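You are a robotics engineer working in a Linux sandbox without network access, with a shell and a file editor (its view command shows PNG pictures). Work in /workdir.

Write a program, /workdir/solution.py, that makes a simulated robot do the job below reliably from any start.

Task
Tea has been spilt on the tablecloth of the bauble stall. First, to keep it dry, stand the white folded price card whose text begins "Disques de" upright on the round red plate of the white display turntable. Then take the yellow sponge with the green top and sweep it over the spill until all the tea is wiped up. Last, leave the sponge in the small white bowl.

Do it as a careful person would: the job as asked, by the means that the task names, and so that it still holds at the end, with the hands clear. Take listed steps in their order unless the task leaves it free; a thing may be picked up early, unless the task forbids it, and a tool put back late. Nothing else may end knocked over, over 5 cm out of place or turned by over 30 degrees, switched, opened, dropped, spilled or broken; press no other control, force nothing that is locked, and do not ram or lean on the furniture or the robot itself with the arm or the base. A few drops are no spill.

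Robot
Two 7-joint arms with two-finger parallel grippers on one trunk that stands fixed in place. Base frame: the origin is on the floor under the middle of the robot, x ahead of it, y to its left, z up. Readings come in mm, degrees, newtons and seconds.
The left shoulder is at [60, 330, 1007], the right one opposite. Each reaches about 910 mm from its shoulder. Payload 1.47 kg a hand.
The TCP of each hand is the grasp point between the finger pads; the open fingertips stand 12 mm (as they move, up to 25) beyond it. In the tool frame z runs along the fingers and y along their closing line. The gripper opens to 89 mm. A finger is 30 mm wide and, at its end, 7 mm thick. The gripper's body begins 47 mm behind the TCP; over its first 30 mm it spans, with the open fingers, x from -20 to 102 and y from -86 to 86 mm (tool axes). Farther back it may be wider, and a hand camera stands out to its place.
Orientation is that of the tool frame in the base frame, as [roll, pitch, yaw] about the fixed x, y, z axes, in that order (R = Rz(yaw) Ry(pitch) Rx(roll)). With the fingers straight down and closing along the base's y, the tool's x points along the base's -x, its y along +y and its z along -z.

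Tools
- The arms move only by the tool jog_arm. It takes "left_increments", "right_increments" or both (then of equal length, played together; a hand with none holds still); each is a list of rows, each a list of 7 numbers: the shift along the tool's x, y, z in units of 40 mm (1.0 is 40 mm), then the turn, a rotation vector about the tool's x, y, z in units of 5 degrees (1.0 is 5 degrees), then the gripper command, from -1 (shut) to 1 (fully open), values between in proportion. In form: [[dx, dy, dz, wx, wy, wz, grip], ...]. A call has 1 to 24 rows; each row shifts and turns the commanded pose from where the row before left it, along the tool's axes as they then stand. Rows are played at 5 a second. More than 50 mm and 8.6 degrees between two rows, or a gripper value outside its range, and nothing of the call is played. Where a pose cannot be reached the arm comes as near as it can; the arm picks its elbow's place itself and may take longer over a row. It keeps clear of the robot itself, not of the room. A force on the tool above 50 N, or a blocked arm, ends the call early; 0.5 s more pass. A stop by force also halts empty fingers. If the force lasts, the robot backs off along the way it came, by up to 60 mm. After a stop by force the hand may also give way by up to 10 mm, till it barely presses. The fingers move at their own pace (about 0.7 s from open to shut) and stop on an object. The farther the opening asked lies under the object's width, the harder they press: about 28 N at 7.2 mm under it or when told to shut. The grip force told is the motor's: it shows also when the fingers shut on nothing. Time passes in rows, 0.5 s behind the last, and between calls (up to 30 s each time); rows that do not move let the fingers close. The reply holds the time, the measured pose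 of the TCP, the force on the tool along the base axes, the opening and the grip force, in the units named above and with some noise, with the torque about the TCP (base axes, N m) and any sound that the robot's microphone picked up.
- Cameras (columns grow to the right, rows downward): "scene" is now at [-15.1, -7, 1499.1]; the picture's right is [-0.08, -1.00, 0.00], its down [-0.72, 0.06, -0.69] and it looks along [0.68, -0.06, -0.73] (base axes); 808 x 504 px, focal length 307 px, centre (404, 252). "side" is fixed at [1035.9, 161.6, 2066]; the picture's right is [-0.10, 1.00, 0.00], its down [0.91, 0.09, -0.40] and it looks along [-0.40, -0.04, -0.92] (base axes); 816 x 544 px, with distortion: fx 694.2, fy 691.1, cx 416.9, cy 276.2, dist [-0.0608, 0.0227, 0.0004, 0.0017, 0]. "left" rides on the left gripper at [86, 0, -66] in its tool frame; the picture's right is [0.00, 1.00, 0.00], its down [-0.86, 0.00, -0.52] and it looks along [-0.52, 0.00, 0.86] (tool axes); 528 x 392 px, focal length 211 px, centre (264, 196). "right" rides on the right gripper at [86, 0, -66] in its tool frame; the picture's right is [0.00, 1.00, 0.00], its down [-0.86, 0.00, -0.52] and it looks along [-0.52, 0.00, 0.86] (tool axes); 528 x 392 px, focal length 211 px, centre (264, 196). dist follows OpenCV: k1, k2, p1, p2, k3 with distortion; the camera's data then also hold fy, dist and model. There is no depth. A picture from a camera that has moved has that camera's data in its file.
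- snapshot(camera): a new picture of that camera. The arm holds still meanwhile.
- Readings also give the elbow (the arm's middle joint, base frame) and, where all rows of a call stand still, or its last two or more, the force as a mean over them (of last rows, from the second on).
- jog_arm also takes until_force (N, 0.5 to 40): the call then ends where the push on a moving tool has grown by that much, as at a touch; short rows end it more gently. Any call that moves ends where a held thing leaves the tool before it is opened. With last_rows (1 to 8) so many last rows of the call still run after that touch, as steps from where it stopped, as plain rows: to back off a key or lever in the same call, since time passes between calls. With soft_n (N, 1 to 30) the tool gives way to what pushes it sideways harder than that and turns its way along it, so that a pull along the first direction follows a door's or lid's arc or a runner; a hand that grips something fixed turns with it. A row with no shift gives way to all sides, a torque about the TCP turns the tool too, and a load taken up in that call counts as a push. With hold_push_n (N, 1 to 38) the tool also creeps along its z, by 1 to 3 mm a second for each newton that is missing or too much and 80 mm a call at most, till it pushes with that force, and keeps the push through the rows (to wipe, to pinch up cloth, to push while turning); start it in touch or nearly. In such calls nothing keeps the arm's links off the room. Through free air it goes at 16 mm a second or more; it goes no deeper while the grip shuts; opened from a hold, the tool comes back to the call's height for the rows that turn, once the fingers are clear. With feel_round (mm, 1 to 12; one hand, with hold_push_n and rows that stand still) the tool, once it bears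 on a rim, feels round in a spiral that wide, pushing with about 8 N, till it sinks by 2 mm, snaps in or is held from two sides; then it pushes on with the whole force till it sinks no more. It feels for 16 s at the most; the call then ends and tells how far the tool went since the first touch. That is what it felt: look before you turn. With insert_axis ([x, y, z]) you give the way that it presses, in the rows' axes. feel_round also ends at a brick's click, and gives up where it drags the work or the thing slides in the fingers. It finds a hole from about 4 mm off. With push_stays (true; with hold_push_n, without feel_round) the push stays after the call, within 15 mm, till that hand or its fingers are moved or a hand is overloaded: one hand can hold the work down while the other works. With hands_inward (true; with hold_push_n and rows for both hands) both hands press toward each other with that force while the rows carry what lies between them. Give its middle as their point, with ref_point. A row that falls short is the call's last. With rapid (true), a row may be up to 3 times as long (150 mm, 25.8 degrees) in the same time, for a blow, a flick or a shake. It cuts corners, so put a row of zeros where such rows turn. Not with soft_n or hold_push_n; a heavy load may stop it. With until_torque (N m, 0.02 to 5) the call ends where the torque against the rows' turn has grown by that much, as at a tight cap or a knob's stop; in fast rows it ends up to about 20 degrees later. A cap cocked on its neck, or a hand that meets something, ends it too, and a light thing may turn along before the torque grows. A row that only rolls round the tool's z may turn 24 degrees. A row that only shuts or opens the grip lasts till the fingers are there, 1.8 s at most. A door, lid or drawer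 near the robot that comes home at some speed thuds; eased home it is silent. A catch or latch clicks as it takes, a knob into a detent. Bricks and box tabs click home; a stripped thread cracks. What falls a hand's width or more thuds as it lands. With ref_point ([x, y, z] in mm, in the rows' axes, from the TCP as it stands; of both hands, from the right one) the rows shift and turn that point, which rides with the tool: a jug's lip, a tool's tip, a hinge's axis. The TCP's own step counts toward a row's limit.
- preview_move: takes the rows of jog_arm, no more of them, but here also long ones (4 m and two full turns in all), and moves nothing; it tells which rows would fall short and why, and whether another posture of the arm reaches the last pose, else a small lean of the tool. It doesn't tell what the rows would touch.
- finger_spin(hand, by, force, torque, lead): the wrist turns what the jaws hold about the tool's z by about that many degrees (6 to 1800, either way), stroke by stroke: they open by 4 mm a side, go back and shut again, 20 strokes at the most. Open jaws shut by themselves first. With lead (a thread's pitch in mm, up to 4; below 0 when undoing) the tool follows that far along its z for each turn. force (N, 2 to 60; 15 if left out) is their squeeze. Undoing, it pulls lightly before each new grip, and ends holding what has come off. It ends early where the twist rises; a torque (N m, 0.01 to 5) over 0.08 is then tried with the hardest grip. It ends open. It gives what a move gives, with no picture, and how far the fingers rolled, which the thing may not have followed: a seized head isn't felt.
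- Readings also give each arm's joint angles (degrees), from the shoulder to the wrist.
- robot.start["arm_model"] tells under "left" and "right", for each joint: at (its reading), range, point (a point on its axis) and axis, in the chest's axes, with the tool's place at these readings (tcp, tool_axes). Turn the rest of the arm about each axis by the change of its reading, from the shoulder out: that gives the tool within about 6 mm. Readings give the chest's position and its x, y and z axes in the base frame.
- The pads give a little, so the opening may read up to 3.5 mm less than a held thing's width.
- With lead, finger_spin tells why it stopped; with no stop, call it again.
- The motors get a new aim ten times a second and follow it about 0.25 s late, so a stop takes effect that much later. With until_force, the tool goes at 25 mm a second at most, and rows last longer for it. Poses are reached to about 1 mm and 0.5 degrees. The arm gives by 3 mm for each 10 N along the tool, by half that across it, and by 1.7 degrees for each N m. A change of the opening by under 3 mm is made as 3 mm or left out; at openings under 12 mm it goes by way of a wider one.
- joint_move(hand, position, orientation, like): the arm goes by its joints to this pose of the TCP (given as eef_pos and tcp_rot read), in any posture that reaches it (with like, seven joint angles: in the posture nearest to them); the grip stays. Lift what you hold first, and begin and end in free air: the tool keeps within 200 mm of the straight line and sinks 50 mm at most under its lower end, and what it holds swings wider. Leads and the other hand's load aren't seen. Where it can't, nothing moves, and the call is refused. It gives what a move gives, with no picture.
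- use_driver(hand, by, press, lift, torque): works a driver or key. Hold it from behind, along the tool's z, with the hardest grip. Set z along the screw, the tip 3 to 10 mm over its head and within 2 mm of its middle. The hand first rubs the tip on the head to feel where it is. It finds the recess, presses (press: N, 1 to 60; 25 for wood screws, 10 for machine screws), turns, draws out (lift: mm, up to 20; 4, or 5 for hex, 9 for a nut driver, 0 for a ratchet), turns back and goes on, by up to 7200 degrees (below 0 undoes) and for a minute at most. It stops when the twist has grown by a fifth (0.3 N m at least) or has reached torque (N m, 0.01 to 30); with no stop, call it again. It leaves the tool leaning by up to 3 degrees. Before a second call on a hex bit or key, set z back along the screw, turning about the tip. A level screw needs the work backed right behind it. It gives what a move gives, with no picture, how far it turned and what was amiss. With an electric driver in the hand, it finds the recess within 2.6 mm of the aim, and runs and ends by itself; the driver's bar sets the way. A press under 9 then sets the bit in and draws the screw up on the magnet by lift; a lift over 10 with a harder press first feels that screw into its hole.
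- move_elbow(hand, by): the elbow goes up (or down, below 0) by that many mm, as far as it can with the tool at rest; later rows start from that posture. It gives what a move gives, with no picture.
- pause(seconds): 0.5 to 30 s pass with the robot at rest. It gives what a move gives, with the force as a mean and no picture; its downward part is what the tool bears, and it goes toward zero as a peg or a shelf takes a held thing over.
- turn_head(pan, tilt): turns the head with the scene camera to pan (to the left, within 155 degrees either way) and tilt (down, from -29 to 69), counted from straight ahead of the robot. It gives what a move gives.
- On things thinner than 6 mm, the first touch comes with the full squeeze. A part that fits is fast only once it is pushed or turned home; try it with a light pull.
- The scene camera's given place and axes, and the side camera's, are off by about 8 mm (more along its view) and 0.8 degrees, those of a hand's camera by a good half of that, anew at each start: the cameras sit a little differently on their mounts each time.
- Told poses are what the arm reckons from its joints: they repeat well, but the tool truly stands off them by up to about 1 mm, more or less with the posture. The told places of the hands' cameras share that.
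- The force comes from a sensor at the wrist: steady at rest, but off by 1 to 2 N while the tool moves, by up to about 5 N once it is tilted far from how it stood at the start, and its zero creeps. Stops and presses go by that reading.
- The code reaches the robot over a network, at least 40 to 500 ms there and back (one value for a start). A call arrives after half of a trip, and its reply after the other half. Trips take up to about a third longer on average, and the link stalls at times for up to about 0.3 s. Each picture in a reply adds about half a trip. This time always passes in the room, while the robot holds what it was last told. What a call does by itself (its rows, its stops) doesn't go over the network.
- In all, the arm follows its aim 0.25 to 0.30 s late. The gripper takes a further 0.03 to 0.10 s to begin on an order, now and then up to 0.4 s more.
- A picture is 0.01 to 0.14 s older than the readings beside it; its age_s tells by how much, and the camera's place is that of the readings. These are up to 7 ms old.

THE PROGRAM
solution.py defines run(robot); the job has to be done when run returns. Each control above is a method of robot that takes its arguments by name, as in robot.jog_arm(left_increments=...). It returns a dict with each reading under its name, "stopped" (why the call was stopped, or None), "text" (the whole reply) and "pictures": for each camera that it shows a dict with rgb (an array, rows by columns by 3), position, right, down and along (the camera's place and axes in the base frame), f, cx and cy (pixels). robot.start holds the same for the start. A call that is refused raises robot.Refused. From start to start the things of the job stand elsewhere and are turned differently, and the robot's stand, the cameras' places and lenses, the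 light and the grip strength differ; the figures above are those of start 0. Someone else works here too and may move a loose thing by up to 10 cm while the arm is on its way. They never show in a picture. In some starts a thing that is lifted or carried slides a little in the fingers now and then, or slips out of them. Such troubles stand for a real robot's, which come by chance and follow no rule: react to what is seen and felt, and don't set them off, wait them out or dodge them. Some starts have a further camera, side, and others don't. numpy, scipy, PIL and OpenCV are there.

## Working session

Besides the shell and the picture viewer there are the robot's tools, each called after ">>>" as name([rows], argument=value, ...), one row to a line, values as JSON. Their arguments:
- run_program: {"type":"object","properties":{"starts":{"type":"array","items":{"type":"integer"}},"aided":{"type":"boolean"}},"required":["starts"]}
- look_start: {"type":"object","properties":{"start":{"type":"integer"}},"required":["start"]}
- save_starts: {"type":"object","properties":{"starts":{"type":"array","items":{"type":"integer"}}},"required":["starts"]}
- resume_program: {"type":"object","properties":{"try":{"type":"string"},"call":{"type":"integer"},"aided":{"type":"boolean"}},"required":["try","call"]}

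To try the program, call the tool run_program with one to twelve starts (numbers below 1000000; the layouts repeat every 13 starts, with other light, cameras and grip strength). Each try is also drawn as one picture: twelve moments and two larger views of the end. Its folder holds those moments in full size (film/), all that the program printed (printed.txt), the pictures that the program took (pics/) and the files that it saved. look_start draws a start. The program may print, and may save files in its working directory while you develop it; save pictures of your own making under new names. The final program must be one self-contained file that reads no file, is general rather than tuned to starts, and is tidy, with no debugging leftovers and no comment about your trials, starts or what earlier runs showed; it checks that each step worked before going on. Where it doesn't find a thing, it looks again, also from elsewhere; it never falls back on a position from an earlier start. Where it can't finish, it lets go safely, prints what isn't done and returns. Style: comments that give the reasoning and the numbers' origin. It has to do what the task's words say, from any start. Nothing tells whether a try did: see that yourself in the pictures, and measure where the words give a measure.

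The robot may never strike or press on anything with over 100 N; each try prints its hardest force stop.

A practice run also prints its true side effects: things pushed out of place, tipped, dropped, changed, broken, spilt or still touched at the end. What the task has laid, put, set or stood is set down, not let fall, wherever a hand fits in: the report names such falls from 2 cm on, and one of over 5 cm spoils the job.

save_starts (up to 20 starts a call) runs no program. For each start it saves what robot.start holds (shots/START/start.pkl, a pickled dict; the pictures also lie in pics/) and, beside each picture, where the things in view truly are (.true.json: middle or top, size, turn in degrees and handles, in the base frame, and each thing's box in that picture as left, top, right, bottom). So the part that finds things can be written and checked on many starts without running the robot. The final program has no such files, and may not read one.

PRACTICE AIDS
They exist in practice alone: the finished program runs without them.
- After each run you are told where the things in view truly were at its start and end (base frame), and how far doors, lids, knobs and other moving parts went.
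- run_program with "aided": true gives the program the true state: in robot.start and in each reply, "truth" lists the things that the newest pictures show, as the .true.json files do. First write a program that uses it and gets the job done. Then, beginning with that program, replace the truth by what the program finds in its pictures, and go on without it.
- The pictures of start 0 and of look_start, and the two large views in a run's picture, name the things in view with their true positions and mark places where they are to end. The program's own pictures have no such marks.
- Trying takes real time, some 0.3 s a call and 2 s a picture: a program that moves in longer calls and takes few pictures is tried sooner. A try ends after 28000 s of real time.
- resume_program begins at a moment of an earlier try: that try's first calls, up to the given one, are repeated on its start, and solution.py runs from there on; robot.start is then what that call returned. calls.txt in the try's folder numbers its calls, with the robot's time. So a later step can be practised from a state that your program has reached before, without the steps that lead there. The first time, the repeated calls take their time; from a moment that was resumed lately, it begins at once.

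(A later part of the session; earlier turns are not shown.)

>>> run_program(starts=[1,3,12,11,10,23], aided=true)

```text
start 1: the program ran to its end; ended at 142 s after 73 calls; force stops 0; side effects: card left tipped; sponge was laid on the spill, not wiped over it; picture: runs/006_start1/film.png
truly, at the start (base frame, mm): christmas disc price card middle [516.0, -231.0, 787.0], turned -59.0 degrees; turntable top [638.0, 385.0, 796.0], turned 72.0 degrees; sponge middle [710.0, 200.0, 766.0]; weighing bowl middle [560.0, 200.0, 774.0], turned -90.0 degrees; acrylic disc middle [567.0, -353.0, 751.0], turned -60.0 degrees; acrylic disc middle [644.0, -287.0, 751.0], turned -52.0 degrees; bauble middle [741.0, -47.0, 814.0], turned -27.0 degrees; wooden peg middle [463.0, -413.0, 746.0], turned -90.0 degrees; bauble middle [753.0, -223.0, 790.0], turned -33.0 degrees; bauble cap middle [757.0, -15.0, 823.0], turned -27.0 degrees; bauble cap middle [773.0, -193.0, 797.0], turned -33.0 degrees; bauble middle [770.0, -153.0, 787.0], turned -32.0 degrees; bauble cap middle [788.0, -123.0, 794.0], turned -32.0 degrees; turntable plate middle [638.0, 385.0, 792.0], turned to 0.0 degrees (shut 0.0, open 360.0); bauble middle [754.0, -303.0, 789.0], turned -36.0 degrees; bauble cap middle [776.0, -273.0, 795.0], turned -36.0 degrees
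truly, at the end (base frame, mm): christmas disc price card middle [579.0, -137.0, 762.0], turned 140.0 degrees; turntable top [638.0, 385.0, 796.0], turned 72.0 degrees; sponge middle [710.0, 200.0, 766.0]; weighing bowl middle [560.0, 200.0, 774.0], turned -90.0 degrees; acrylic disc middle [644.0, -287.0, 751.0], turned -52.0 degrees; acrylic disc middle [567.0, -353.0, 751.0], turned -60.0 degrees; bauble middle [753.0, -223.0, 790.0], turned -33.0 degrees; bauble cap middle [773.0, -193.0, 797.0], turned -33.0 degrees; bauble middle [770.0, -153.0, 787.0], turned -32.0 degrees; bauble middle [741.0, -47.0, 814.0], turned -27.0 degrees; bauble middle [754.0, -303.0, 789.0], turned -36.0 degrees; bauble cap middle [776.0, -273.0, 795.0], turned -36.0 degrees; bauble cap middle [788.0, -123.0, 794.0], turned -32.0 degrees; wooden peg middle [463.0, -413.0, 746.0], turned -90.0 degrees; acrylic disc middle [669.0, -391.0, 751.0], turned -62.0 degrees; bauble cap middle [757.0, -15.0, 823.0], turned -27.0 degrees
truly, parts that move: turntable plate turns from 0 (shut) to 360 (open) degrees: 0 at the start, 0 to 0 on the way, 0 at the end
17.6 8.3 | 8.5(-1,26,0) 8.3(-1,25,0) 7.5(-1,25,0) 8.2(-1,25,1) 8.1(-1,25,0) 8.3(-1,25,0) 0
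19.5 4.2 | 0.0(2,54,4) SLIP row 6  0
17.6 7.8 | 0.2(6,54,2) SLIP row 16 0
19.5 3.8 | 3.6(-1,25,1) 3.9(-1,25,1) 3.7(-2,26,1) 3.1(-2,25,1) 3.7(-1,26,1) 3.9(-2,26,1) 0
14.4 0.0 | 0.1(40,55,0) 0.0(-0,52,12) 0.1(41,55,0) 0.0(0,51,14) 0.1(41,55,0) 0.0(1,54,10) 109

start 3: the program ran to its end; ended at 139 s after 76 calls; force stops 0; side effects: card left tipped; sponge was laid on the spill, not wiped over it; picture: runs/006_start3/film.png
truly, at the start (base frame, mm): christmas disc price card middle [524.0, -343.0, 787.0], turned -47.0 degrees; turntable top [588.0, 273.0, 796.0], turned 117.0 degrees; sponge middle [615.0, -33.0, 766.0]; weighing bowl middle [655.0, 100.0, 774.0], turned -96.0 degrees; turntable plate middle [588.0, 273.0, 792.0], turned to 0.0 degrees (shut 0.0, open 360.0); acrylic disc middle [567.0, -453.0, 751.0], turned -60.0 degrees; acrylic disc middle [644.0, -387.0, 751.0], turned -52.0 degrees; display turntable middle [588.0, 273.0, 768.0], turned 117.0 degrees; wooden peg middle [463.0, -513.0, 746.0], turned -90.0 degrees; bauble middle [753.0, -323.0, 790.0], turned -33.0 degrees; bauble middle [741.0, -147.0, 814.0], turned -27.0 degrees; bauble cap middle [773.0, -293.0, 797.0], turned -33.0 degrees; bauble middle [770.0, -253.0, 787.0], turned -32.0 degrees; bauble middle [754.0, -403.0, 789.0], turned -36.0 degrees; bauble cap middle [776.0, -373.0, 795.0], turned -36.0 degrees; acrylic disc middle [669.0, -491.0, 751.0], turned -62.0 degrees
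truly, at the end (base frame, mm): christmas disc price card middle [573.0, -278.0, 762.0], turned -34.0 degrees; turntable top [588.0, 273.0, 796.0], turned 117.0 degrees; sponge middle [615.0, -33.0, 766.0]; weighing bowl middle [655.0, 100.0, 774.0], turned -96.0 degrees; acrylic disc middle [644.0, -387.0, 751.0], turned -52.0 degrees; acrylic disc middle [567.0, -453.0, 751.0], turned -60.0 degrees; bauble middle [753.0, -323.0, 790.0], turned -33.0 degrees; bauble cap middle [773.0, -293.0, 797.0], turned -33.0 degrees; bauble middle [770.0, -253.0, 787.0], turned -32.0 degrees; bauble middle [754.0, -403.0, 789.0], turned -36.0 degrees; bauble cap middle [776.0, -373.0, 795.0], turned -36.0 degrees; bauble middle [741.0, -147.0, 814.0], turned -27.0 degrees; acrylic disc middle [669.0, -491.0, 751.0], turned -62.0 degrees; wooden peg middle [463.0, -513.0, 746.0], turned -90.0 degrees; bauble cap middle [788.0, -223.0, 794.0], turned -32.0 degrees; bauble cap middle [811.0, -384.0, 831.0], turned -41.0 degrees
truly, parts that move: turntable plate turns from 0 (shut) to 360 (open) degrees: 0 at the start, 0 to 0 on the way, 0 at the end
17.7 9.7 | 10.1(1,24,1) 9.5(1,24,1) 9.5(1,24,1) 9.9(1,24,1) 10.0(1,24,1) 9.9(1,24,1) 0
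19.5 3.2 | 3.0(-1,25,1) 3.0(-1,25,0) 3.5(-1,25,0) 3.2(-0,25,0) 0.1(8,52,11) SLIP row 5  0
17.2 8.4 | 8.6(-0,26,0) 0.1(-6,56,0) SLIP row 6  0
20.0 3.2 | 3.0(-0,25,0) 3.3(-0,25,0) 3.0(0,25,0) 3.0(-0,24,0) 3.0(-0,25,0) 0.3(-3,55,4) SLIP row 8  0
14.0 0.1 | 0.1(11,56,0) 0.0(-14,81,109) 0.0(29,80,109) 0.0(-16,81,109) 0.1(28,81,109) 0.0(-14,80,109) 109

start 12: the program ran to its end; ended at 149 s after 87 calls; force stops 0; side effects: sponge was laid on the spill, not wiped over it; picture: runs/006_start12/film.png
truly, at the start (base frame, mm): christmas disc price card middle [511.0, -295.0, 787.0], turned 92.0 degrees; turntable top [565.0, 547.0, 796.0], turned -152.0 degrees; sponge middle [500.0, 33.0, 766.0]; weighing bowl middle [485.0, 305.0, 774.0], turned 176.0 degrees; bauble middle [691.0, -97.0, 814.0], turned -27.0 degrees; bauble cap middle [707.0, -65.0, 823.0], turned -27.0 degrees; turntable plate middle [565.0, 547.0, 792.0], turned to 0.0 degrees (shut 0.0, open 360.0); bauble middle [699.0, 20.0, 786.0], turned -25.0 degrees; display turntable middle [565.0, 547.0, 768.0], turned -152.0 degrees; bauble cap middle [714.0, 51.0, 795.0], turned -25.0 degrees; bauble cap middle [738.0, -173.0, 794.0], turned -32.0 degrees; bauble middle [720.0, -203.0, 787.0], turned -32.0 degrees; bauble cap middle [723.0, -243.0, 797.0], turned -33.0 degrees; bauble middle [703.0, -273.0, 790.0], turned -33.0 degrees; bauble middle [792.0, -95.0, 801.0], turned -32.0 degrees; acrylic disc middle [594.0, -337.0, 751.0], turned -52.0 degrees
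truly, at the end (base frame, mm): christmas disc price card middle [531.0, -254.0, 787.0], turned 112.0 degrees; turntable top [565.0, 547.0, 796.0], turned -152.0 degrees; sponge middle [500.0, 33.0, 766.0]; weighing bowl middle [485.0, 305.0, 774.0], turned 176.0 degrees; acrylic disc middle [594.0, -337.0, 751.0], turned -52.0 degrees; bauble middle [703.0, -273.0, 790.0], turned -33.0 degrees; acrylic disc middle [517.0, -403.0, 751.0], turned -60.0 degrees; bauble cap middle [723.0, -243.0, 797.0], turned -33.0 degrees; bauble middle [720.0, -203.0, 787.0], turned -32.0 degrees; bauble middle [704.0, -353.0, 789.0], turned -36.0 degrees; bauble cap middle [726.0, -323.0, 795.0], turned -36.0 degrees; bauble middle [691.0, -97.0, 814.0], turned -27.0 degrees; bauble cap middle [738.0, -173.0, 794.0], turned -32.0 degrees; acrylic disc middle [619.0, -441.0, 751.0], turned -62.0 degrees; bauble cap middle [761.0, -334.0, 831.0], turned -41.0 degrees; bauble middle [768.0, -247.0, 787.0], turned -87.0 degrees
truly, parts that move: turntable plate turns from 0 (shut) to 360 (open) degrees: 0 at the start, 0 to 0 on the way, 0 at the end
17.6 7.7 | 7.6(0,25,0) 7.5(0,25,0) 7.6(0,25,0) 7.7(1,25,0) 7.6(-0,24,0) 8.5(1,25,0) 0
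19.6 3.8 | 3.6(1,25,0) 3.3(1,25,0) 3.3(1,25,0) 3.3(1,25,0) 3.0(1,25,0) 0.1(-29,54,10) SLIP row 5  0
17.3 7.2 | 7.3(0,25,0) 7.1(0,25,0) 7.3(1,25,0) 0.0(-1,55,0) SLIP row 13 0
19.6 3.5 | 2.8(0,25,0) 3.4(1,24,0) 3.7(1,25,0) 0.0(-14,55,0) SLIP row 11 0
17.6 8.1 | 0.1(-0,55,0) SLIP row 3  0
19.6 3.5 | 3.3(1,25,0) 3.6(1,24,0) 2.8(0,25,1) 3.4(1,25,0) 3.4(1,24,0) 3.6(1,25,0) 0

start 11: the program ran to its end; ended at 127 s after 116 calls; force stops 0; side effects: sponge was laid on the spill, not wiped over it; picture: runs/006_start11/film.png
truly, at the start (base frame, mm): christmas disc price card middle [558.0, -246.0, 787.0], turned 161.0 degrees; turntable top [619.0, 379.0, 796.0], turned 158.0 degrees; sponge middle [531.0, -2.0, 766.0]; weighing bowl middle [640.0, 167.0, 774.0], turned 57.0 degrees; turntable plate middle [619.0, 379.0, 792.0], turned to 0.0 degrees (shut 0.0, open 360.0); display turntable middle [619.0, 379.0, 768.0], turned 158.0 degrees; acrylic disc middle [567.0, -403.0, 751.0], turned -60.0 degrees; acrylic disc middle [644.0, -337.0, 751.0], turned -52.0 degrees; wooden peg middle [463.0, -463.0, 746.0], turned -90.0 degrees; bauble middle [741.0, -97.0, 814.0], turned -27.0 degrees; bauble cap middle [757.0, -65.0, 823.0], turned -27.0 degrees; bauble middle [753.0, -273.0, 790.0], turned -33.0 degrees; bauble cap middle [773.0, -243.0, 797.0], turned -33.0 degrees; bauble middle [770.0, -203.0, 787.0], turned -32.0 degrees; bauble cap middle [764.0, 51.0, 795.0], turned -25.0 degrees
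truly, at the end (base frame, mm): christmas disc price card middle [558.0, -246.0, 787.0], turned 161.0 degrees; turntable top [619.0, 379.0, 796.0], turned 158.0 degrees; sponge middle [531.0, -2.0, 766.0]; weighing bowl middle [640.0, 167.0, 774.0], turned 57.0 degrees; bauble middle [741.0, -97.0, 814.0], turned -27.0 degrees; bauble middle [753.0, -273.0, 790.0], turned -33.0 degrees; acrylic disc middle [644.0, -337.0, 751.0], turned -52.0 degrees; bauble cap middle [773.0, -243.0, 797.0], turned -33.0 degrees; bauble cap middle [757.0, -65.0, 823.0], turned -27.0 degrees; turntable plate middle [619.0, 379.0, 792.0], turned to 0.0 degrees (shut 0.0, open 360.0); bauble middle [770.0, -203.0, 787.0], turned -32.0 degrees; acrylic disc middle [567.0, -403.0, 751.0], turned -60.0 degrees; bauble cap middle [788.0, -173.0, 794.0], turned -32.0 degrees; bauble cap middle [776.0, -323.0, 795.0], turned -36.0 degrees; bauble middle [754.0, -353.0, 789.0], turned -36.0 degrees; bauble cap middle [811.0, -334.0, 831.0], turned -41.0 degrees
truly, parts that move: turntable plate turns from 0 (shut) to 360 (open) degrees: 0 at the start, 0 to 0 on the way, 0 at the end
14.8 0.1 | 0.0(17,166,0) 0.1(17,166,0) 0.0(17,166,0) 0.1(17,166,0) 0.0(17,166,0) 0.1(17,166,0) 0
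18.8 0.0 | 0.1(14,199,0) 0.1(14,199,0) 0.3(14,199,0) 0.0(14,199,0) 0.0(14,199,0) 0.1(14,199,0) 0
14.8 0.0 | 0.1(14,233,0) 0.1(14,233,0) 0.0(14,233,0) 0.0(14,233,0) 0.2(14,233,0) 0.1(14,233,0) 0
18.8 0.1 | 0.1(13,265,0) 0.1(13,265,0) 0.0(13,265,0) 0.0(13,265,0) 0.0(13,265,0) 0.0(13,265,0) 0
14.8 0.1 | 0.2(12,287,0) 0.1(12,287,0) 0.0(12,287,0) 0.0(12,287,0) 0.1(12,287,0) 0.0(12,287,0) 0
18.8 0.1 | 0.0(9,292,0) 0.0(9,292,0) 0.0(9,292,0) 0.1(9,292,0) 0.1(9,292,0) 0.0(9,292,0) 0

start 10: the program ran to its end; ended at 202 s after 104 calls; force stops 0; side effects: sponge was laid on the spill, not wiped over it; picture: runs/006_start10/film.png
truly, at the start (base frame, mm): christmas disc price card middle [565.0, -303.0, 787.0], turned -56.0 degrees; turntable top [576.0, 336.0, 796.0], turned -29.0 degrees; sponge middle [578.0, -7.0, 766.0]; weighing bowl middle [523.0, 154.0, 774.0], turned 77.0 degrees; turntable plate middle [576.0, 336.0, 792.0], turned to 0.0 degrees (shut 0.0, open 360.0); display turntable middle [576.0, 336.0, 768.0], turned -29.0 degrees; turntable switch middle [531.0, 268.0, 767.0], slid to 0.0 (shut 0.0, open 14.0); bauble middle [741.0, -97.0, 814.0], turned -27.0 degrees; bauble cap middle [757.0, -65.0, 823.0], turned -27.0 degrees; acrylic disc middle [644.0, -337.0, 751.0], turned -52.0 degrees; acrylic disc middle [567.0, -403.0, 751.0], turned -60.0 degrees; bauble middle [770.0, -203.0, 787.0], turned -32.0 degrees; bauble cap middle [764.0, 51.0, 795.0], turned -25.0 degrees; bauble middle [753.0, -273.0, 790.0], turned -33.0 degrees; small yarn tree middle [945.0, 411.0, 998.0], turned -90.0 degrees; bauble cap middle [773.0, -243.0, 797.0], turned -33.0 degrees
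truly, at the end (base frame, mm): christmas disc price card middle [585.0, -263.0, 787.0], turned 144.0 degrees; turntable top [576.0, 336.0, 796.0], turned -29.0 degrees; sponge middle [578.0, -7.0, 766.0]; weighing bowl middle [523.0, 154.0, 774.0], turned 77.0 degrees; acrylic disc middle [644.0, -337.0, 751.0], turned -52.0 degrees; bauble middle [753.0, -273.0, 790.0], turned -33.0 degrees; acrylic disc middle [567.0, -403.0, 751.0], turned -60.0 degrees; bauble cap middle [773.0, -243.0, 797.0], turned -33.0 degrees; bauble middle [754.0, -353.0, 789.0], turned -36.0 degrees; bauble middle [770.0, -203.0, 787.0], turned -32.0 degrees; bauble cap middle [776.0, -323.0, 795.0], turned -36.0 degrees; turntable plate middle [576.0, 336.0, 792.0], turned to 0.0 degrees (shut 0.0, open 360.0); bauble middle [741.0, -97.0, 814.0], turned -27.0 degrees; bauble cap middle [788.0, -173.0, 794.0], turned -32.0 degrees; acrylic disc middle [669.0, -441.0, 751.0], turned -62.0 degrees; bauble cap middle [811.0, -334.0, 831.0], turned -41.0 degrees
truly, parts that move: turntable plate turns from 0 (shut) to 360 (open) degrees: 0 at the start, 0 to 0 on the way, 0 at the end; turntable switch slides from 0 (shut) to 14 (open) mm: 0 at the start, 0 to 0 on the way, 0 at the end
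17.2 8.2 | 8.3(0,25,0) 8.8(-0,24,1) 8.6(-0,25,1) 8.4(-0,24,1) 9.0(0,25,1) 8.8(0,25,1) 0
19.2 3.1 | 2.8(0,26,1) 2.5(1,25,1) 2.4(1,26,1) 2.5(0,25,1) 2.3(0,26,1) 2.7(0,25,1) 0
17.2 9.6 | 8.8(-0,24,1) 9.4(0,24,1) 8.8(-0,24,1) 9.9(-0,24,1) 10.0(-1,24,1) 9.8(1,24,1) 0
19.2 2.8 | 2.9(0,25,1) 2.7(0,25,1) 2.9(0,25,1) 3.0(1,25,1) 3.1(0,25,1) 2.5(0,25,1) 0
17.2 9.4 | 9.5(-1,24,1) 9.7(-1,25,1) 8.7(-0,25,1) 9.4(-0,24,1) 9.4(0,24,1) 9.2(-1,24,1) 0
21.2 6.6L | 2.8(-0,25,1) 2.9(-1,26,0) 3.4(-1,25,0) 3.1(-1,25,0) 3.6(-0,25,0) 3.0(-1,25,1) 0

start 23: the program ran to its end; ended at 52 s after 36 calls; force stops 0; side effects: card left tipped; sponge was laid on the spill, not wiped over it; picture: runs/006_start23/film.png
truly, at the start (base frame, mm): christmas disc price card middle [565.0, -303.0, 787.0], turned -56.0 degrees; turntable top [576.0, 336.0, 796.0], turned -29.0 degrees; sponge middle [578.0, -7.0, 766.0]; weighing bowl middle [523.0, 154.0, 774.0], turned 77.0 degrees; turntable switch middle [531.0, 268.0, 767.0], slid to 0.0 (shut 0.0, open 14.0); turntable plate middle [576.0, 336.0, 792.0], turned to 0.0 degrees (shut 0.0, open 360.0); display turntable middle [576.0, 336.0, 768.0], turned -29.0 degrees; bauble middle [741.0, -97.0, 814.0], turned -27.0 degrees; acrylic disc middle [567.0, -403.0, 751.0], turned -60.0 degrees; acrylic disc middle [644.0, -337.0, 751.0], turned -52.0 degrees; bauble cap middle [764.0, 51.0, 795.0], turned -25.0 degrees; bauble cap middle [757.0, -65.0, 823.0], turned -27.0 degrees; bauble middle [749.0, 20.0, 786.0], turned -25.0 degrees; wooden peg middle [463.0, -463.0, 746.0], turned -90.0 degrees; bauble middle [753.0, -273.0, 790.0], turned -33.0 degrees; bauble middle [770.0, -203.0, 787.0], turned -32.0 degrees
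truly, at the end (base frame, mm): christmas disc price card middle [617.0, -206.0, 772.0], turned -44.0 degrees; turntable top [576.0, 336.0, 796.0], turned -29.0 degrees; sponge middle [578.0, -7.0, 766.0]; weighing bowl middle [523.0, 154.0, 774.0], turned 77.0 degrees; acrylic disc middle [644.0, -337.0, 751.0], turned -52.0 degrees; bauble middle [753.0, -273.0, 790.0], turned -33.0 degrees; acrylic disc middle [567.0, -403.0, 751.0], turned -60.0 degrees; bauble cap middle [773.0, -243.0, 797.0], turned -33.0 degrees; bauble middle [754.0, -353.0, 789.0], turned -36.0 degrees; bauble middle [770.0, -203.0, 787.0], turned -32.0 degrees; bauble cap middle [776.0, -323.0, 795.0], turned -36.0 degrees; turntable switch middle [531.0, 268.0, 767.0], slid to 0.0 (shut 0.0, open 14.0); turntable plate middle [576.0, 336.0, 792.0], turned to 0.0 degrees (shut 0.0, open 360.0); bauble middle [741.0, -97.0, 814.0], turned -27.0 degrees; bauble cap middle [788.0, -173.0, 794.0], turned -32.0 degrees; acrylic disc middle [669.0, -441.0, 751.0], turned -62.0 degrees
truly, parts that move: turntable switch slides from 0 (shut) to 14 (open) mm: 0 at the start, 0 to 0 on the way, 0 at the end; turntable plate turns from 0 (shut) to 360 (open) degrees: 0 at the start, 0 to 0 on the way, 0 at the end
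18.1 8.9 | 9.1(-1,25,0) 9.1(-1,25,0) 9.1(-0,25,0) 9.3(-0,25,0) 8.6(-0,25,0) 8.9(-0,25,0) 0
18.5 0.1 | 0.1(38,56,0) 0.0(2,51,16) 0.1(38,55,0) 0.0(3,52,14) 0.0(43,55,0) 0.2(4,53,11) 108
```

```bash
cd /workdir && ls && cat lib0.py && cat exp.py && cat showlog.py mont.py
```

```text
exp.py
lib0.py
mont.py
pics
runs
shots
showlog.py
solution.py
start0
summ.py
view
import numpy as np, cv2, pickle
from scipy.spatial.transform import Rotation as Rot
DOWN=np.diag([-1.,1,-1])
def Rz(d): return Rot.from_euler('z',d,degrees=True).as_matrix()
def Ry(d): return Rot.from_euler('y',d,degrees=True).as_matrix()
def Rx(d): return Rot.from_euler('x',d,degrees=True).as_matrix()
def tool(yaw,lean=0,roll=0): return Rz(yaw)@Ry(-lean)@Rx(roll)@DOWN
LOG=open("moves.txt","w")
class Bot:
    def __init__(s,robot):
        s.r=robot; s.last=robot.start; s.n=0
        s.grip={h:(1. if robot.start[h+'_opening']>85 else robot.start[h+'_opening']/44.5-1) for h in('left','right')}
        s.truth={}
        s.note(robot.start)
    def note(s,r):
        for t in (r.get('truth') or []):
            if isinstance(t,dict): s.truth[t['name']]=t
        if 'left_eef_pos' in r: s.last=r
    def pose(s,h):
        return np.array(s.last[h+'_eef_pos']),Rot.from_euler('xyz',s.last[h+'_tcp_rot'],degrees=True).as_matrix()
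    def rows(s,h,p,R,grip,step=40,turn=8):
        p0,R0=s.pose(h)
        rv=Rot.from_matrix(R0.T@R).as_rotvec()
        n=int(max(1,np.ceil(np.linalg.norm(p-p0)/step),np.ceil(np.degrees(np.linalg.norm(rv))/turn)))
        out=[];Rc=R0
        for i in range(n):
            out.append(list(Rc.T@(p-p0)/n/40)+list(np.degrees(rv)/n/5)+[grip])
            Rc=Rc@Rot.from_rotvec(rv/n).as_matrix()
        return [[float(x) for x in r] for r in out]
    def move(s,h,p=None,R=None,opening=None,step=40,turn=8,hold=0,**kw):
        p0,R0=s.pose(h)
        p=p0 if p is None else np.array(p,float); R=R0 if R is None else R
        if opening is not None: s.grip[h]=float(np.clip(opening/44.5-1,-1,1))
        rows=s.rows(h,p,R,s.grip[h],step,turn)+[[0.]*6+[s.grip[h]]]*hold
        for i in range(0,len(rows),24):
            r=s.r.jog_arm(**{h+'_increments':rows[i:i+24]},**kw); s.note(r)
            if r['stopped']: break
        s.say(h,r,p)
        return r
    def say(s,h,r,p=None):
        print(file=LOG,*[f"t{r['t']} {h} want {None if p is None else np.round(p,1)} got {r[h+'_eef_pos']} rot {r[h+'_tcp_rot']} F {r[h+'_force']} op {r[h+'_opening']} gf {r[h+'_grasp_force']} q {r[h+'_joint angles']} stop {r['stopped']} "],flush=True)
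    def snap(s,cam,name=None):
        r=s.r.snapshot(camera=cam); s.note(r)
        s.n+=1
        return r['pictures'][cam]
def project(p,X):
    d=np.asarray(X,float)-p['position']; z=d@p['along']
    return np.stack([p['cx']+p['f']*(d@p['right'])/z,p['cy']+p['f']*(d@p['down'])/z],-1)
def ortho(p,x0,x1,y0,y1,z,res=1.):
    X,Y=np.meshgrid(np.arange(x0,x1,res),np.arange(y0,y1,res),indexing='ij')
    uv=project(p,np.stack([X,Y,np.full(X.shape,z)],-1)).astype(np.float32)
    return cv2.remap(p['rgb'],uv[...,0],uv[...,1],cv2.INTER_LINEAR),X,Y
def tea(p,c,r=130):
    im,X,Y=ortho(p,c[0]-r,c[0]+r,c[1]-r,c[1]+r,751)
    f=cv2.GaussianBlur(im.astype(np.float32),(0,0),1.5)+1
    y=np.log(f[...,0]+f[...,1])-np.log(2*f[...,2]); ok=f.sum(2)>300
    y-=np.median(y[f.sum(2)>450])
    m=((y>0.17)&ok&(f[...,0]<1.3*f[...,1])).astype(np.uint8)
    n,l,st,ce=cv2.connectedComponentsWithStats(m)
    if n<2: return None
    k=1+np.argmax(st[1:,4]); return np.stack([X[l==k],Y[l==k]],-1)
def run(robot):
    b=Bot(robot)
    card=lambda: b.truth['christmas disc price card']
    b.move('right',[540,-200,1010],tool(-10)); b.snap('right')
    C0=np.array(card()['centre']); yaw0=(card()['yaw']+220)%180-220
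    for cyc in range(6):
        cmd=[14.5,18.5][cyc%2]
        for i in range(3):
            c=card(); C=np.array(c['centre']); yaw=(c['yaw']+220)%180-220
            R=tool(yaw); G=np.array([C[0],C[1],812.6])
            b.move('right',G+[0,0,53],R,opening=70); b.snap('right')
            if np.linalg.norm(C-card()['centre'])<3: break
        b.move('right',G,R,step=15,opening=60)
        b.move('right',opening=30,hold=1)
        r=b.move('right',opening=cmd,hold=3); s=f"{r['right_opening']} {r['right_grasp_force']}{'L' if r['stopped'] else ''} |"
        r=b.move('right',G+[0,0,30],R,step=15)
        for i in range(6):
            if r['stopped']: break
            r=b.move('right',[C0[0]+20*(i%2),C0[1]-20+60*(i%2),842.6],tool(yaw0+20*(i%2)),step=[15,5][cyc//2%2])
            c=card(); d=b.pose('right')[1].T@(np.array(c['centre'])-b.pose('right')[0])
            s+=f" {r['right_grasp_force']}({d[0]:.0f},{d[2]:.0f},{c['tilt']})"
        if not r['stopped']:
            p=b.pose('right')[0]
            b.move('right',p-[0,0,18],step=15)
            r=b.move('right',p-[0,0,36],step=2,until_force=2)
        else: s+=' SLIP '+r['stopped'][11:17]
        b.move('right',opening=55,hold=2)
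        b.move('right',b.pose('right')[0]+[0,0,70],step=25); b.snap('right'); print(s,card()['tilt'])
        if card()['tilt']>10: break
import pickle,sys,cv2
from mont import mont
ims=[];lab=[]
tags=sys.argv[3].split(',')
for f in sys.argv[4:]:
    for i,e in enumerate(pickle.load(open(f+'/log.pkl','rb'))):
        if e['tag'] in tags: ims.append(e['pic']['rgb'][...,::-1].copy()); lab.append(f"{f[-11:]} {i} {e['tag']} {e['hand']}")
mont(ims,'view/m1.png',int(sys.argv[1]),float(sys.argv[2]),lab)
import sys,cv2,numpy as np
def mont(files,out,cols,scale=1.0,labels=None):
    ims=[cv2.imread(f) if isinstance(f,str) else f for f in files]
    ims=[cv2.resize(i,None,fx=scale,fy=scale,interpolation=cv2.INTER_AREA if scale<1 else cv2.INTER_CUBIC) for i in ims]
    h=max(i.shape[0] for i in ims);w=max(i.shape[1] for i in ims)
    rows=(len(ims)+cols-1)//cols
    M=np.zeros((rows*h,cols*w,3),np.uint8)
    for k,i in enumerate(ims):
        r,c=divmod(k,cols);M[r*h:r*h+i.shape[0],c*w:c*w+i.shape[1]]=i
        l=labels[k] if labels else (files[k][-28:] if isinstance(files[k],str) else str(k))
        cv2.putText(M,l,(c*w+3,r*h+14),0,0.45,(0,255,255),1)
    cv2.imwrite(out,M)
if __name__=='__main__':
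    mont(sys.argv[4:],sys.argv[1],int(sys.argv[2]),float(sys.argv[3]))
```

```bash
cd /workdir && ls runs runs/006_start1 runs/006_start1/pics | head -120 && tail -40 runs/006_start1/moves.txt | cut -c1-260
```

```text
runs:
002_start1
003_start1
003_start3
003_start5
004_start0
004_start2
004_start4
004_start6
004_start7
004_start9
005_start1
005_start10
005_start11
005_start12
005_start3
005_start5
005_start8
006_start1
006_start10
006_start11
006_start12
006_start23
006_start3

runs/006_start1:
calls.txt
film
film.png
moves.txt
pics
printed.txt
solution.py

runs/006_start1/pics:
000_left.json
000_left.png
000_right.json
000_right.png
000_scene.json
000_scene.png
000_side.json
000_side.png
002_right.json
002_right.png
004_right.json
004_right.png
024_right.json
024_right.png
027_right.json
027_right.png
037_right.json
037_right.png
039_right.json
039_right.png
050_right.json
050_right.png
052_right.json
052_right.png
073_right.json
073_right.png
076_right.json
076_right.png
094_right.json
094_right.png
t50.0 right want [ 533.  -206.6  843.1] got [532.9, -206.7, 843.0] rot [-179.7, 0.2, 1.2] F [0.2, 0.0, 0.0] op 54.7 gf 0.2 q [83.2, 45.2, -78.3, 118.5, 51.8, 62.7, -22.0] stop None 
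t51.8 right want [ 532.9 -206.7  913. ] got [533.3, -207.4, 913.1] rot [-179.7, 0.2, 1.2] F [0.1, -0.2, 0.1] op 54.7 gf 0.0 q [87.8, 41.5, -87.4, 114.7, 45.0, 70.4, -18.6] stop None 
t54.0 right want [ 535.  -199.   865.6] got [534.5, -198.2, 864.4] rot [-179.9, -0.2, -13.0] F [0.0, 0.0, 0.2] op 70.1 gf 0.1 q [85.8, 46.3, -82.2, 117.0, 51.6, 66.2, -6.8] stop None 
t56.4 right want [ 535.  -199.   812.6] got [534.6, -200.0, 813.1] rot [-179.9, 0.3, -12.9] F [-0.1, -0.1, 0.0] op 60.2 gf 0.0 q [81.5, 49.6, -75.1, 118.2, 56.9, 61.7, -9.6] stop None 
t58.2 right want [ 534.6 -200.   813.1] got [534.7, -199.8, 813.4] rot [-179.9, 0.3, -12.9] F [0.0, 0.1, 0.2] op 30.1 gf 0.0 q [81.6, 49.5, -75.2, 118.2, 56.9, 61.7, -9.6] stop None 
t60.2 right want [ 534.7 -199.8  813.4] got [534.7, -199.8, 813.4] rot [-179.9, 0.3, -12.9] F [-0.1, 0.1, 0.2] op 17.6 gf 7.8 q [81.6, 49.5, -75.2, 118.2, 56.9, 61.7, -9.6] stop None 
t61.6 right want [ 535.  -199.   842.6] got [535.4, -198.5, 843.3] rot [179.6, 0.0, -12.9] F [0.0, -0.1, -0.1] op 17.6 gf 7.6 q [84.0, 48.4, -79.5, 117.2, 53.8, 64.8, -7.8] stop None 
t65.4 right want [ 516.  -251.   842.6] got [517.9, -244.4, 842.0] rot [179.8, 0.0, 105.4] F [0.3, -0.1, 0.6] op 14.1 gf 0.2 q [76.1, 24.3, -68.2, 126.4, 30.9, 48.2, -117.2] stop stopped in row 16 (right hand): the held thing left the tool; the commanded pose 
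t67.5 right want [ 517.9 -244.4  842. ] got [517.7, -244.5, 841.9] rot [179.9, 0.0, 105.3] F [0.2, 0.0, 0.1] op 54.7 gf 0.0 q [76.1, 24.3, -68.2, 126.4, 30.8, 48.3, -117.1] stop None 
t69.2 right want [ 517.7 -244.5  911.9] got [517.7, -243.9, 912.1] rot [179.8, 0.0, 105.3] F [-0.1, 0.1, 0.3] op 54.7 gf 0.0 q [89.1, 17.0, -82.5, 122.6, 20.3, 56.6, -109.9] stop None 
t71.5 right want [ 520.  -238.   865.6] got [519.5, -239.5, 865.0] rot [-179.8, 0.1, 89.0] F [0.2, -0.3, 0.4] op 69.4 gf 0.0 q [80.7, 24.5, -73.5, 124.3, 29.9, 52.6, -99.6] stop None 
t74.0 right want [ 520.  -238.   812.6] got [520.9, -237.2, 812.8] rot [179.8, -0.2, 89.1] F [0.0, 0.1, 0.1] op 59.5 gf 0.1 q [73.2, 30.1, -64.2, 125.8, 38.6, 46.8, -105.2] stop None 
t75.7 right want [ 520.9 -237.2  812.8] got [520.8, -237.1, 813.0] rot [179.8, -0.3, 89.2] F [0.0, 0.0, 0.3] op 29.4 gf 0.1 q [73.3, 30.0, -64.2, 125.8, 38.6, 46.7, -105.2] stop None 
t77.7 right want [ 520.8 -237.1  813. ] got [520.8, -237.1, 813.0] rot [179.8, -0.3, 89.2] F [-0.2, 0.1, 0.3] op 19.5 gf 3.8 q [73.3, 30.0, -64.2, 125.8, 38.6, 46.7, -105.2] stop None 
t79.2 right want [ 520.  -238.   842.6] got [520.1, -237.6, 842.6] rot [179.8, 0.2, 89.2] F [0.0, -0.2, 0.3] op 19.5 gf 3.6 q [77.7, 26.7, -69.5, 125.3, 33.1, 49.6, -101.6] stop None 
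t81.1 right want [ 516.  -251.   842.6] got [515.2, -251.2, 842.5] rot [-179.9, -0.1, 120.9] F [0.0, -0.2, 0.1] op 19.5 gf 3.6 q [73.4, 21.0, -65.6, 127.3, 26.5, 47.0, -130.4] stop None 
t84.6 right want [ 536.  -191.   842.6] got [536.8, -191.5, 842.3] rot [-179.9, 0.4, 140.9] F [-0.2, -0.2, 0.2] op 19.5 gf 3.9 q [68.2, 24.2, -55.0, 119.8, 26.2, 48.6, -143.1] stop None 
t88.2 right want [ 516.  -251.   842.6] got [515.8, -251.2, 842.9] rot [-180.0, -0.5, 121.3] F [0.0, 0.0, 0.2] op 19.5 gf 3.7 q [72.6, 20.8, -64.9, 127.0, 26.5, 47.3, -130.9] stop None 
t91.9 right want [ 536.  -191.   842.6] got [536.2, -191.4, 842.2] rot [-179.8, 0.0, 140.5] F [0.2, -0.4, 0.2] op 19.5 gf 3.1 q [68.9, 25.0, -56.0, 119.5, 27.2, 49.4, -143.5] stop None 
t95.7 right want [ 516.  -251.   842.6] got [516.3, -250.5, 841.9] rot [179.9, 0.0, 121.4] F [-0.1, -0.2, 0.2] op 19.5 gf 3.7 q [72.7, 20.8, -64.7, 127.2, 26.3, 46.6, -130.7] stop None 
t99.3 right want [ 536.  -191.   842.6] got [536.5, -191.3, 842.9] rot [-179.8, 0.0, 140.6] F [-0.1, -0.3, 0.1] op 19.5 gf 3.9 q [68.7, 24.8, -55.8, 119.5, 27.0, 49.4, -143.5] stop None 
t100.6 right want [ 536.5 -191.3  824.9] got [536.1, -191.8, 825.4] rot [-179.8, 0.0, 140.6] F [0.0, -0.1, 0.6] op 19.5 gf 3.6 q [66.8, 26.6, -53.4, 120.0, 29.1, 47.4, -144.9] stop None 
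t103.5 right want [ 536.5 -191.3  806.9] got [536.5, -190.8, 812.4] rot [-179.8, 0.0, 140.6] F [0.1, -0.1, 0.4] op 19.5 gf 3.0 q [65.2, 28.0, -51.4, 120.3, 30.6, 45.8, -145.7] stop stopped in row 10 (right hand): the force on the tool changed by as much as was
t105.5 right want [ 536.5 -190.8  812.4] got [536.7, -190.7, 812.5] rot [-179.8, 0.0, 141.1] F [0.0, -0.2, 0.2] op 55.0 gf 0.0 q [65.1, 27.9, -51.3, 120.2, 30.5, 45.8, -146.2] stop None 
t107.1 right want [ 536.7 -190.7  882.5] got [536.5, -191.9, 882.3] rot [-179.9, 0.1, 141.1] F [0.0, -0.1, 0.3] op 55.0 gf 0.0 q [71.4, 19.8, -59.0, 117.8, 21.0, 53.7, -140.0] stop None 
t112.4 right want [ 538.  -191.   865.6] got [536.9, -189.6, 873.4] rot [-179.9, 0.1, -120.5] F [0.1, 0.0, 0.3] op 70.4 gf 0.0 q [-45.7, 99.7, 112.8, 112.2, -90.8, 114.6, -175.2] stop None 
t115.6 right want [ 538.  -191.   812.6] got [537.6, -190.6, 873.5] rot [-179.9, 0.1, -120.5] F [-0.1, -0.2, 0.3] op 60.5 gf 0.1 q [-45.8, 99.6, 112.8, 112.1, -90.8, 114.6, -175.4] stop None 
t117.1 right want [ 537.6 -190.6  873.5] got [537.6, -190.5, 873.6] rot [-179.9, 0.1, -120.5] F [-0.1, -0.2, 0.3] op 30.4 gf 0.0 q [-45.8, 99.6, 112.8, 112.1, -90.8, 114.6, -175.4] stop None 
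t119.4 right want [ 537.6 -190.5  873.6] got [537.6, -190.5, 873.5] rot [-179.9, 0.1, -120.5] F [0.0, -0.2, 0.3] op 14.4 gf 0.0 q [-45.8, 99.6, 112.8, 112.1, -90.8, 114.6, -175.4] stop None 
t120.5 right want [ 538.  -191.   842.6] got [537.6, -190.5, 873.6] rot [-179.9, 0.1, -120.5] F [-0.1, 0.0, 0.3] op 14.4 gf 0.0 q [-45.8, 99.6, 112.8, 112.1, -90.8, 114.6, -175.4] stop None 
t124.5 right want [ 516.  -251.   842.6] got [516.2, -250.9, 842.2] rot [179.8, 0.0, 121.1] F [-0.1, -0.1, 0.6] op 14.4 gf 0.1 q [-60.8, 97.3, 105.9, 121.5, -88.1, 107.1, -61.1] stop None 
t126.5 right want [ 536.  -191.   842.6] got [536.2, -191.0, 843.4] rot [-180.0, 0.2, 140.8] F [0.4, -1.0, 2.8] op 14.1 gf 0.0 q [-49.7, 94.8, 104.9, 114.1, -88.5, 105.7, -76.8] stop None 
t128.4 right want [ 516.  -251.   842.6] got [515.4, -250.7, 841.7] rot [-179.8, -0.4, 121.1] F [0.2, -0.3, 0.3] op 14.4 gf 0.1 q [-60.6, 97.4, 106.0, 121.0, -87.8, 107.5, -61.2] stop None 
t130.5 right want [ 536.  -191.   842.6] got [536.7, -191.3, 842.8] rot [-179.9, 0.2, 140.9] F [-0.2, -0.2, 0.4] op 14.4 gf 0.0 q [-49.5, 95.2, 105.1, 113.9, -88.8, 106.1, -77.1] stop None 
t132.5 right want [ 516.  -251.   842.6] got [514.8, -250.7, 842.1] rot [-179.9, 0.0, 121.2] F [0.0, -0.2, 0.3] op 14.4 gf 0.1 q [-60.8, 96.7, 105.7, 121.4, -87.5, 107.0, -61.2] stop None 
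t134.7 right want [ 536.  -191.   842.6] got [537.2, -191.0, 843.6] rot [179.9, 0.1, 141.0] F [-0.6, -0.2, 2.3] op 14.1 gf 0.0 q [-49.5, 95.3, 105.3, 113.9, -88.8, 106.0, -77.2] stop None 
t136.1 right want [ 537.2 -191.   825.6] got [537.1, -192.2, 828.9] rot [179.6, 0.3, 140.9] F [-0.3, -1.5, 6.9] op 14.1 gf 0.1 q [-50.6, 96.0, 103.4, 115.0, -90.3, 104.3, -77.2] stop None 
t137.6 right want [ 537.2 -191.   807.6] got [537.8, -191.1, 827.5] rot [179.8, 0.2, 141.0] F [-0.3, -1.0, 4.1] op 14.1 gf 0.1 q [-50.3, 95.8, 103.1, 114.6, -90.1, 104.1, -77.4] stop stopped in row 3 (right hand): the force on the tool changed by as much as wa
t139.6 right want [ 537.8 -191.1  827.5] got [537.3, -191.7, 826.1] rot [179.9, -0.1, 140.9] F [0.0, -0.2, 0.3] op 54.7 gf 0.0 q [-50.4, 95.8, 102.9, 114.5, -89.9, 104.1, -77.4] stop None 
t141.2 right want [ 537.3 -191.7  896.1] got [536.7, -191.9, 896.2] rot [179.9, -0.1, 140.9] F [0.1, -0.2, 0.2] op 54.7 gf 0.0 q [-47.9, 90.6, 110.2, 110.7, -83.0, 109.0, -77.0] stop None 
```

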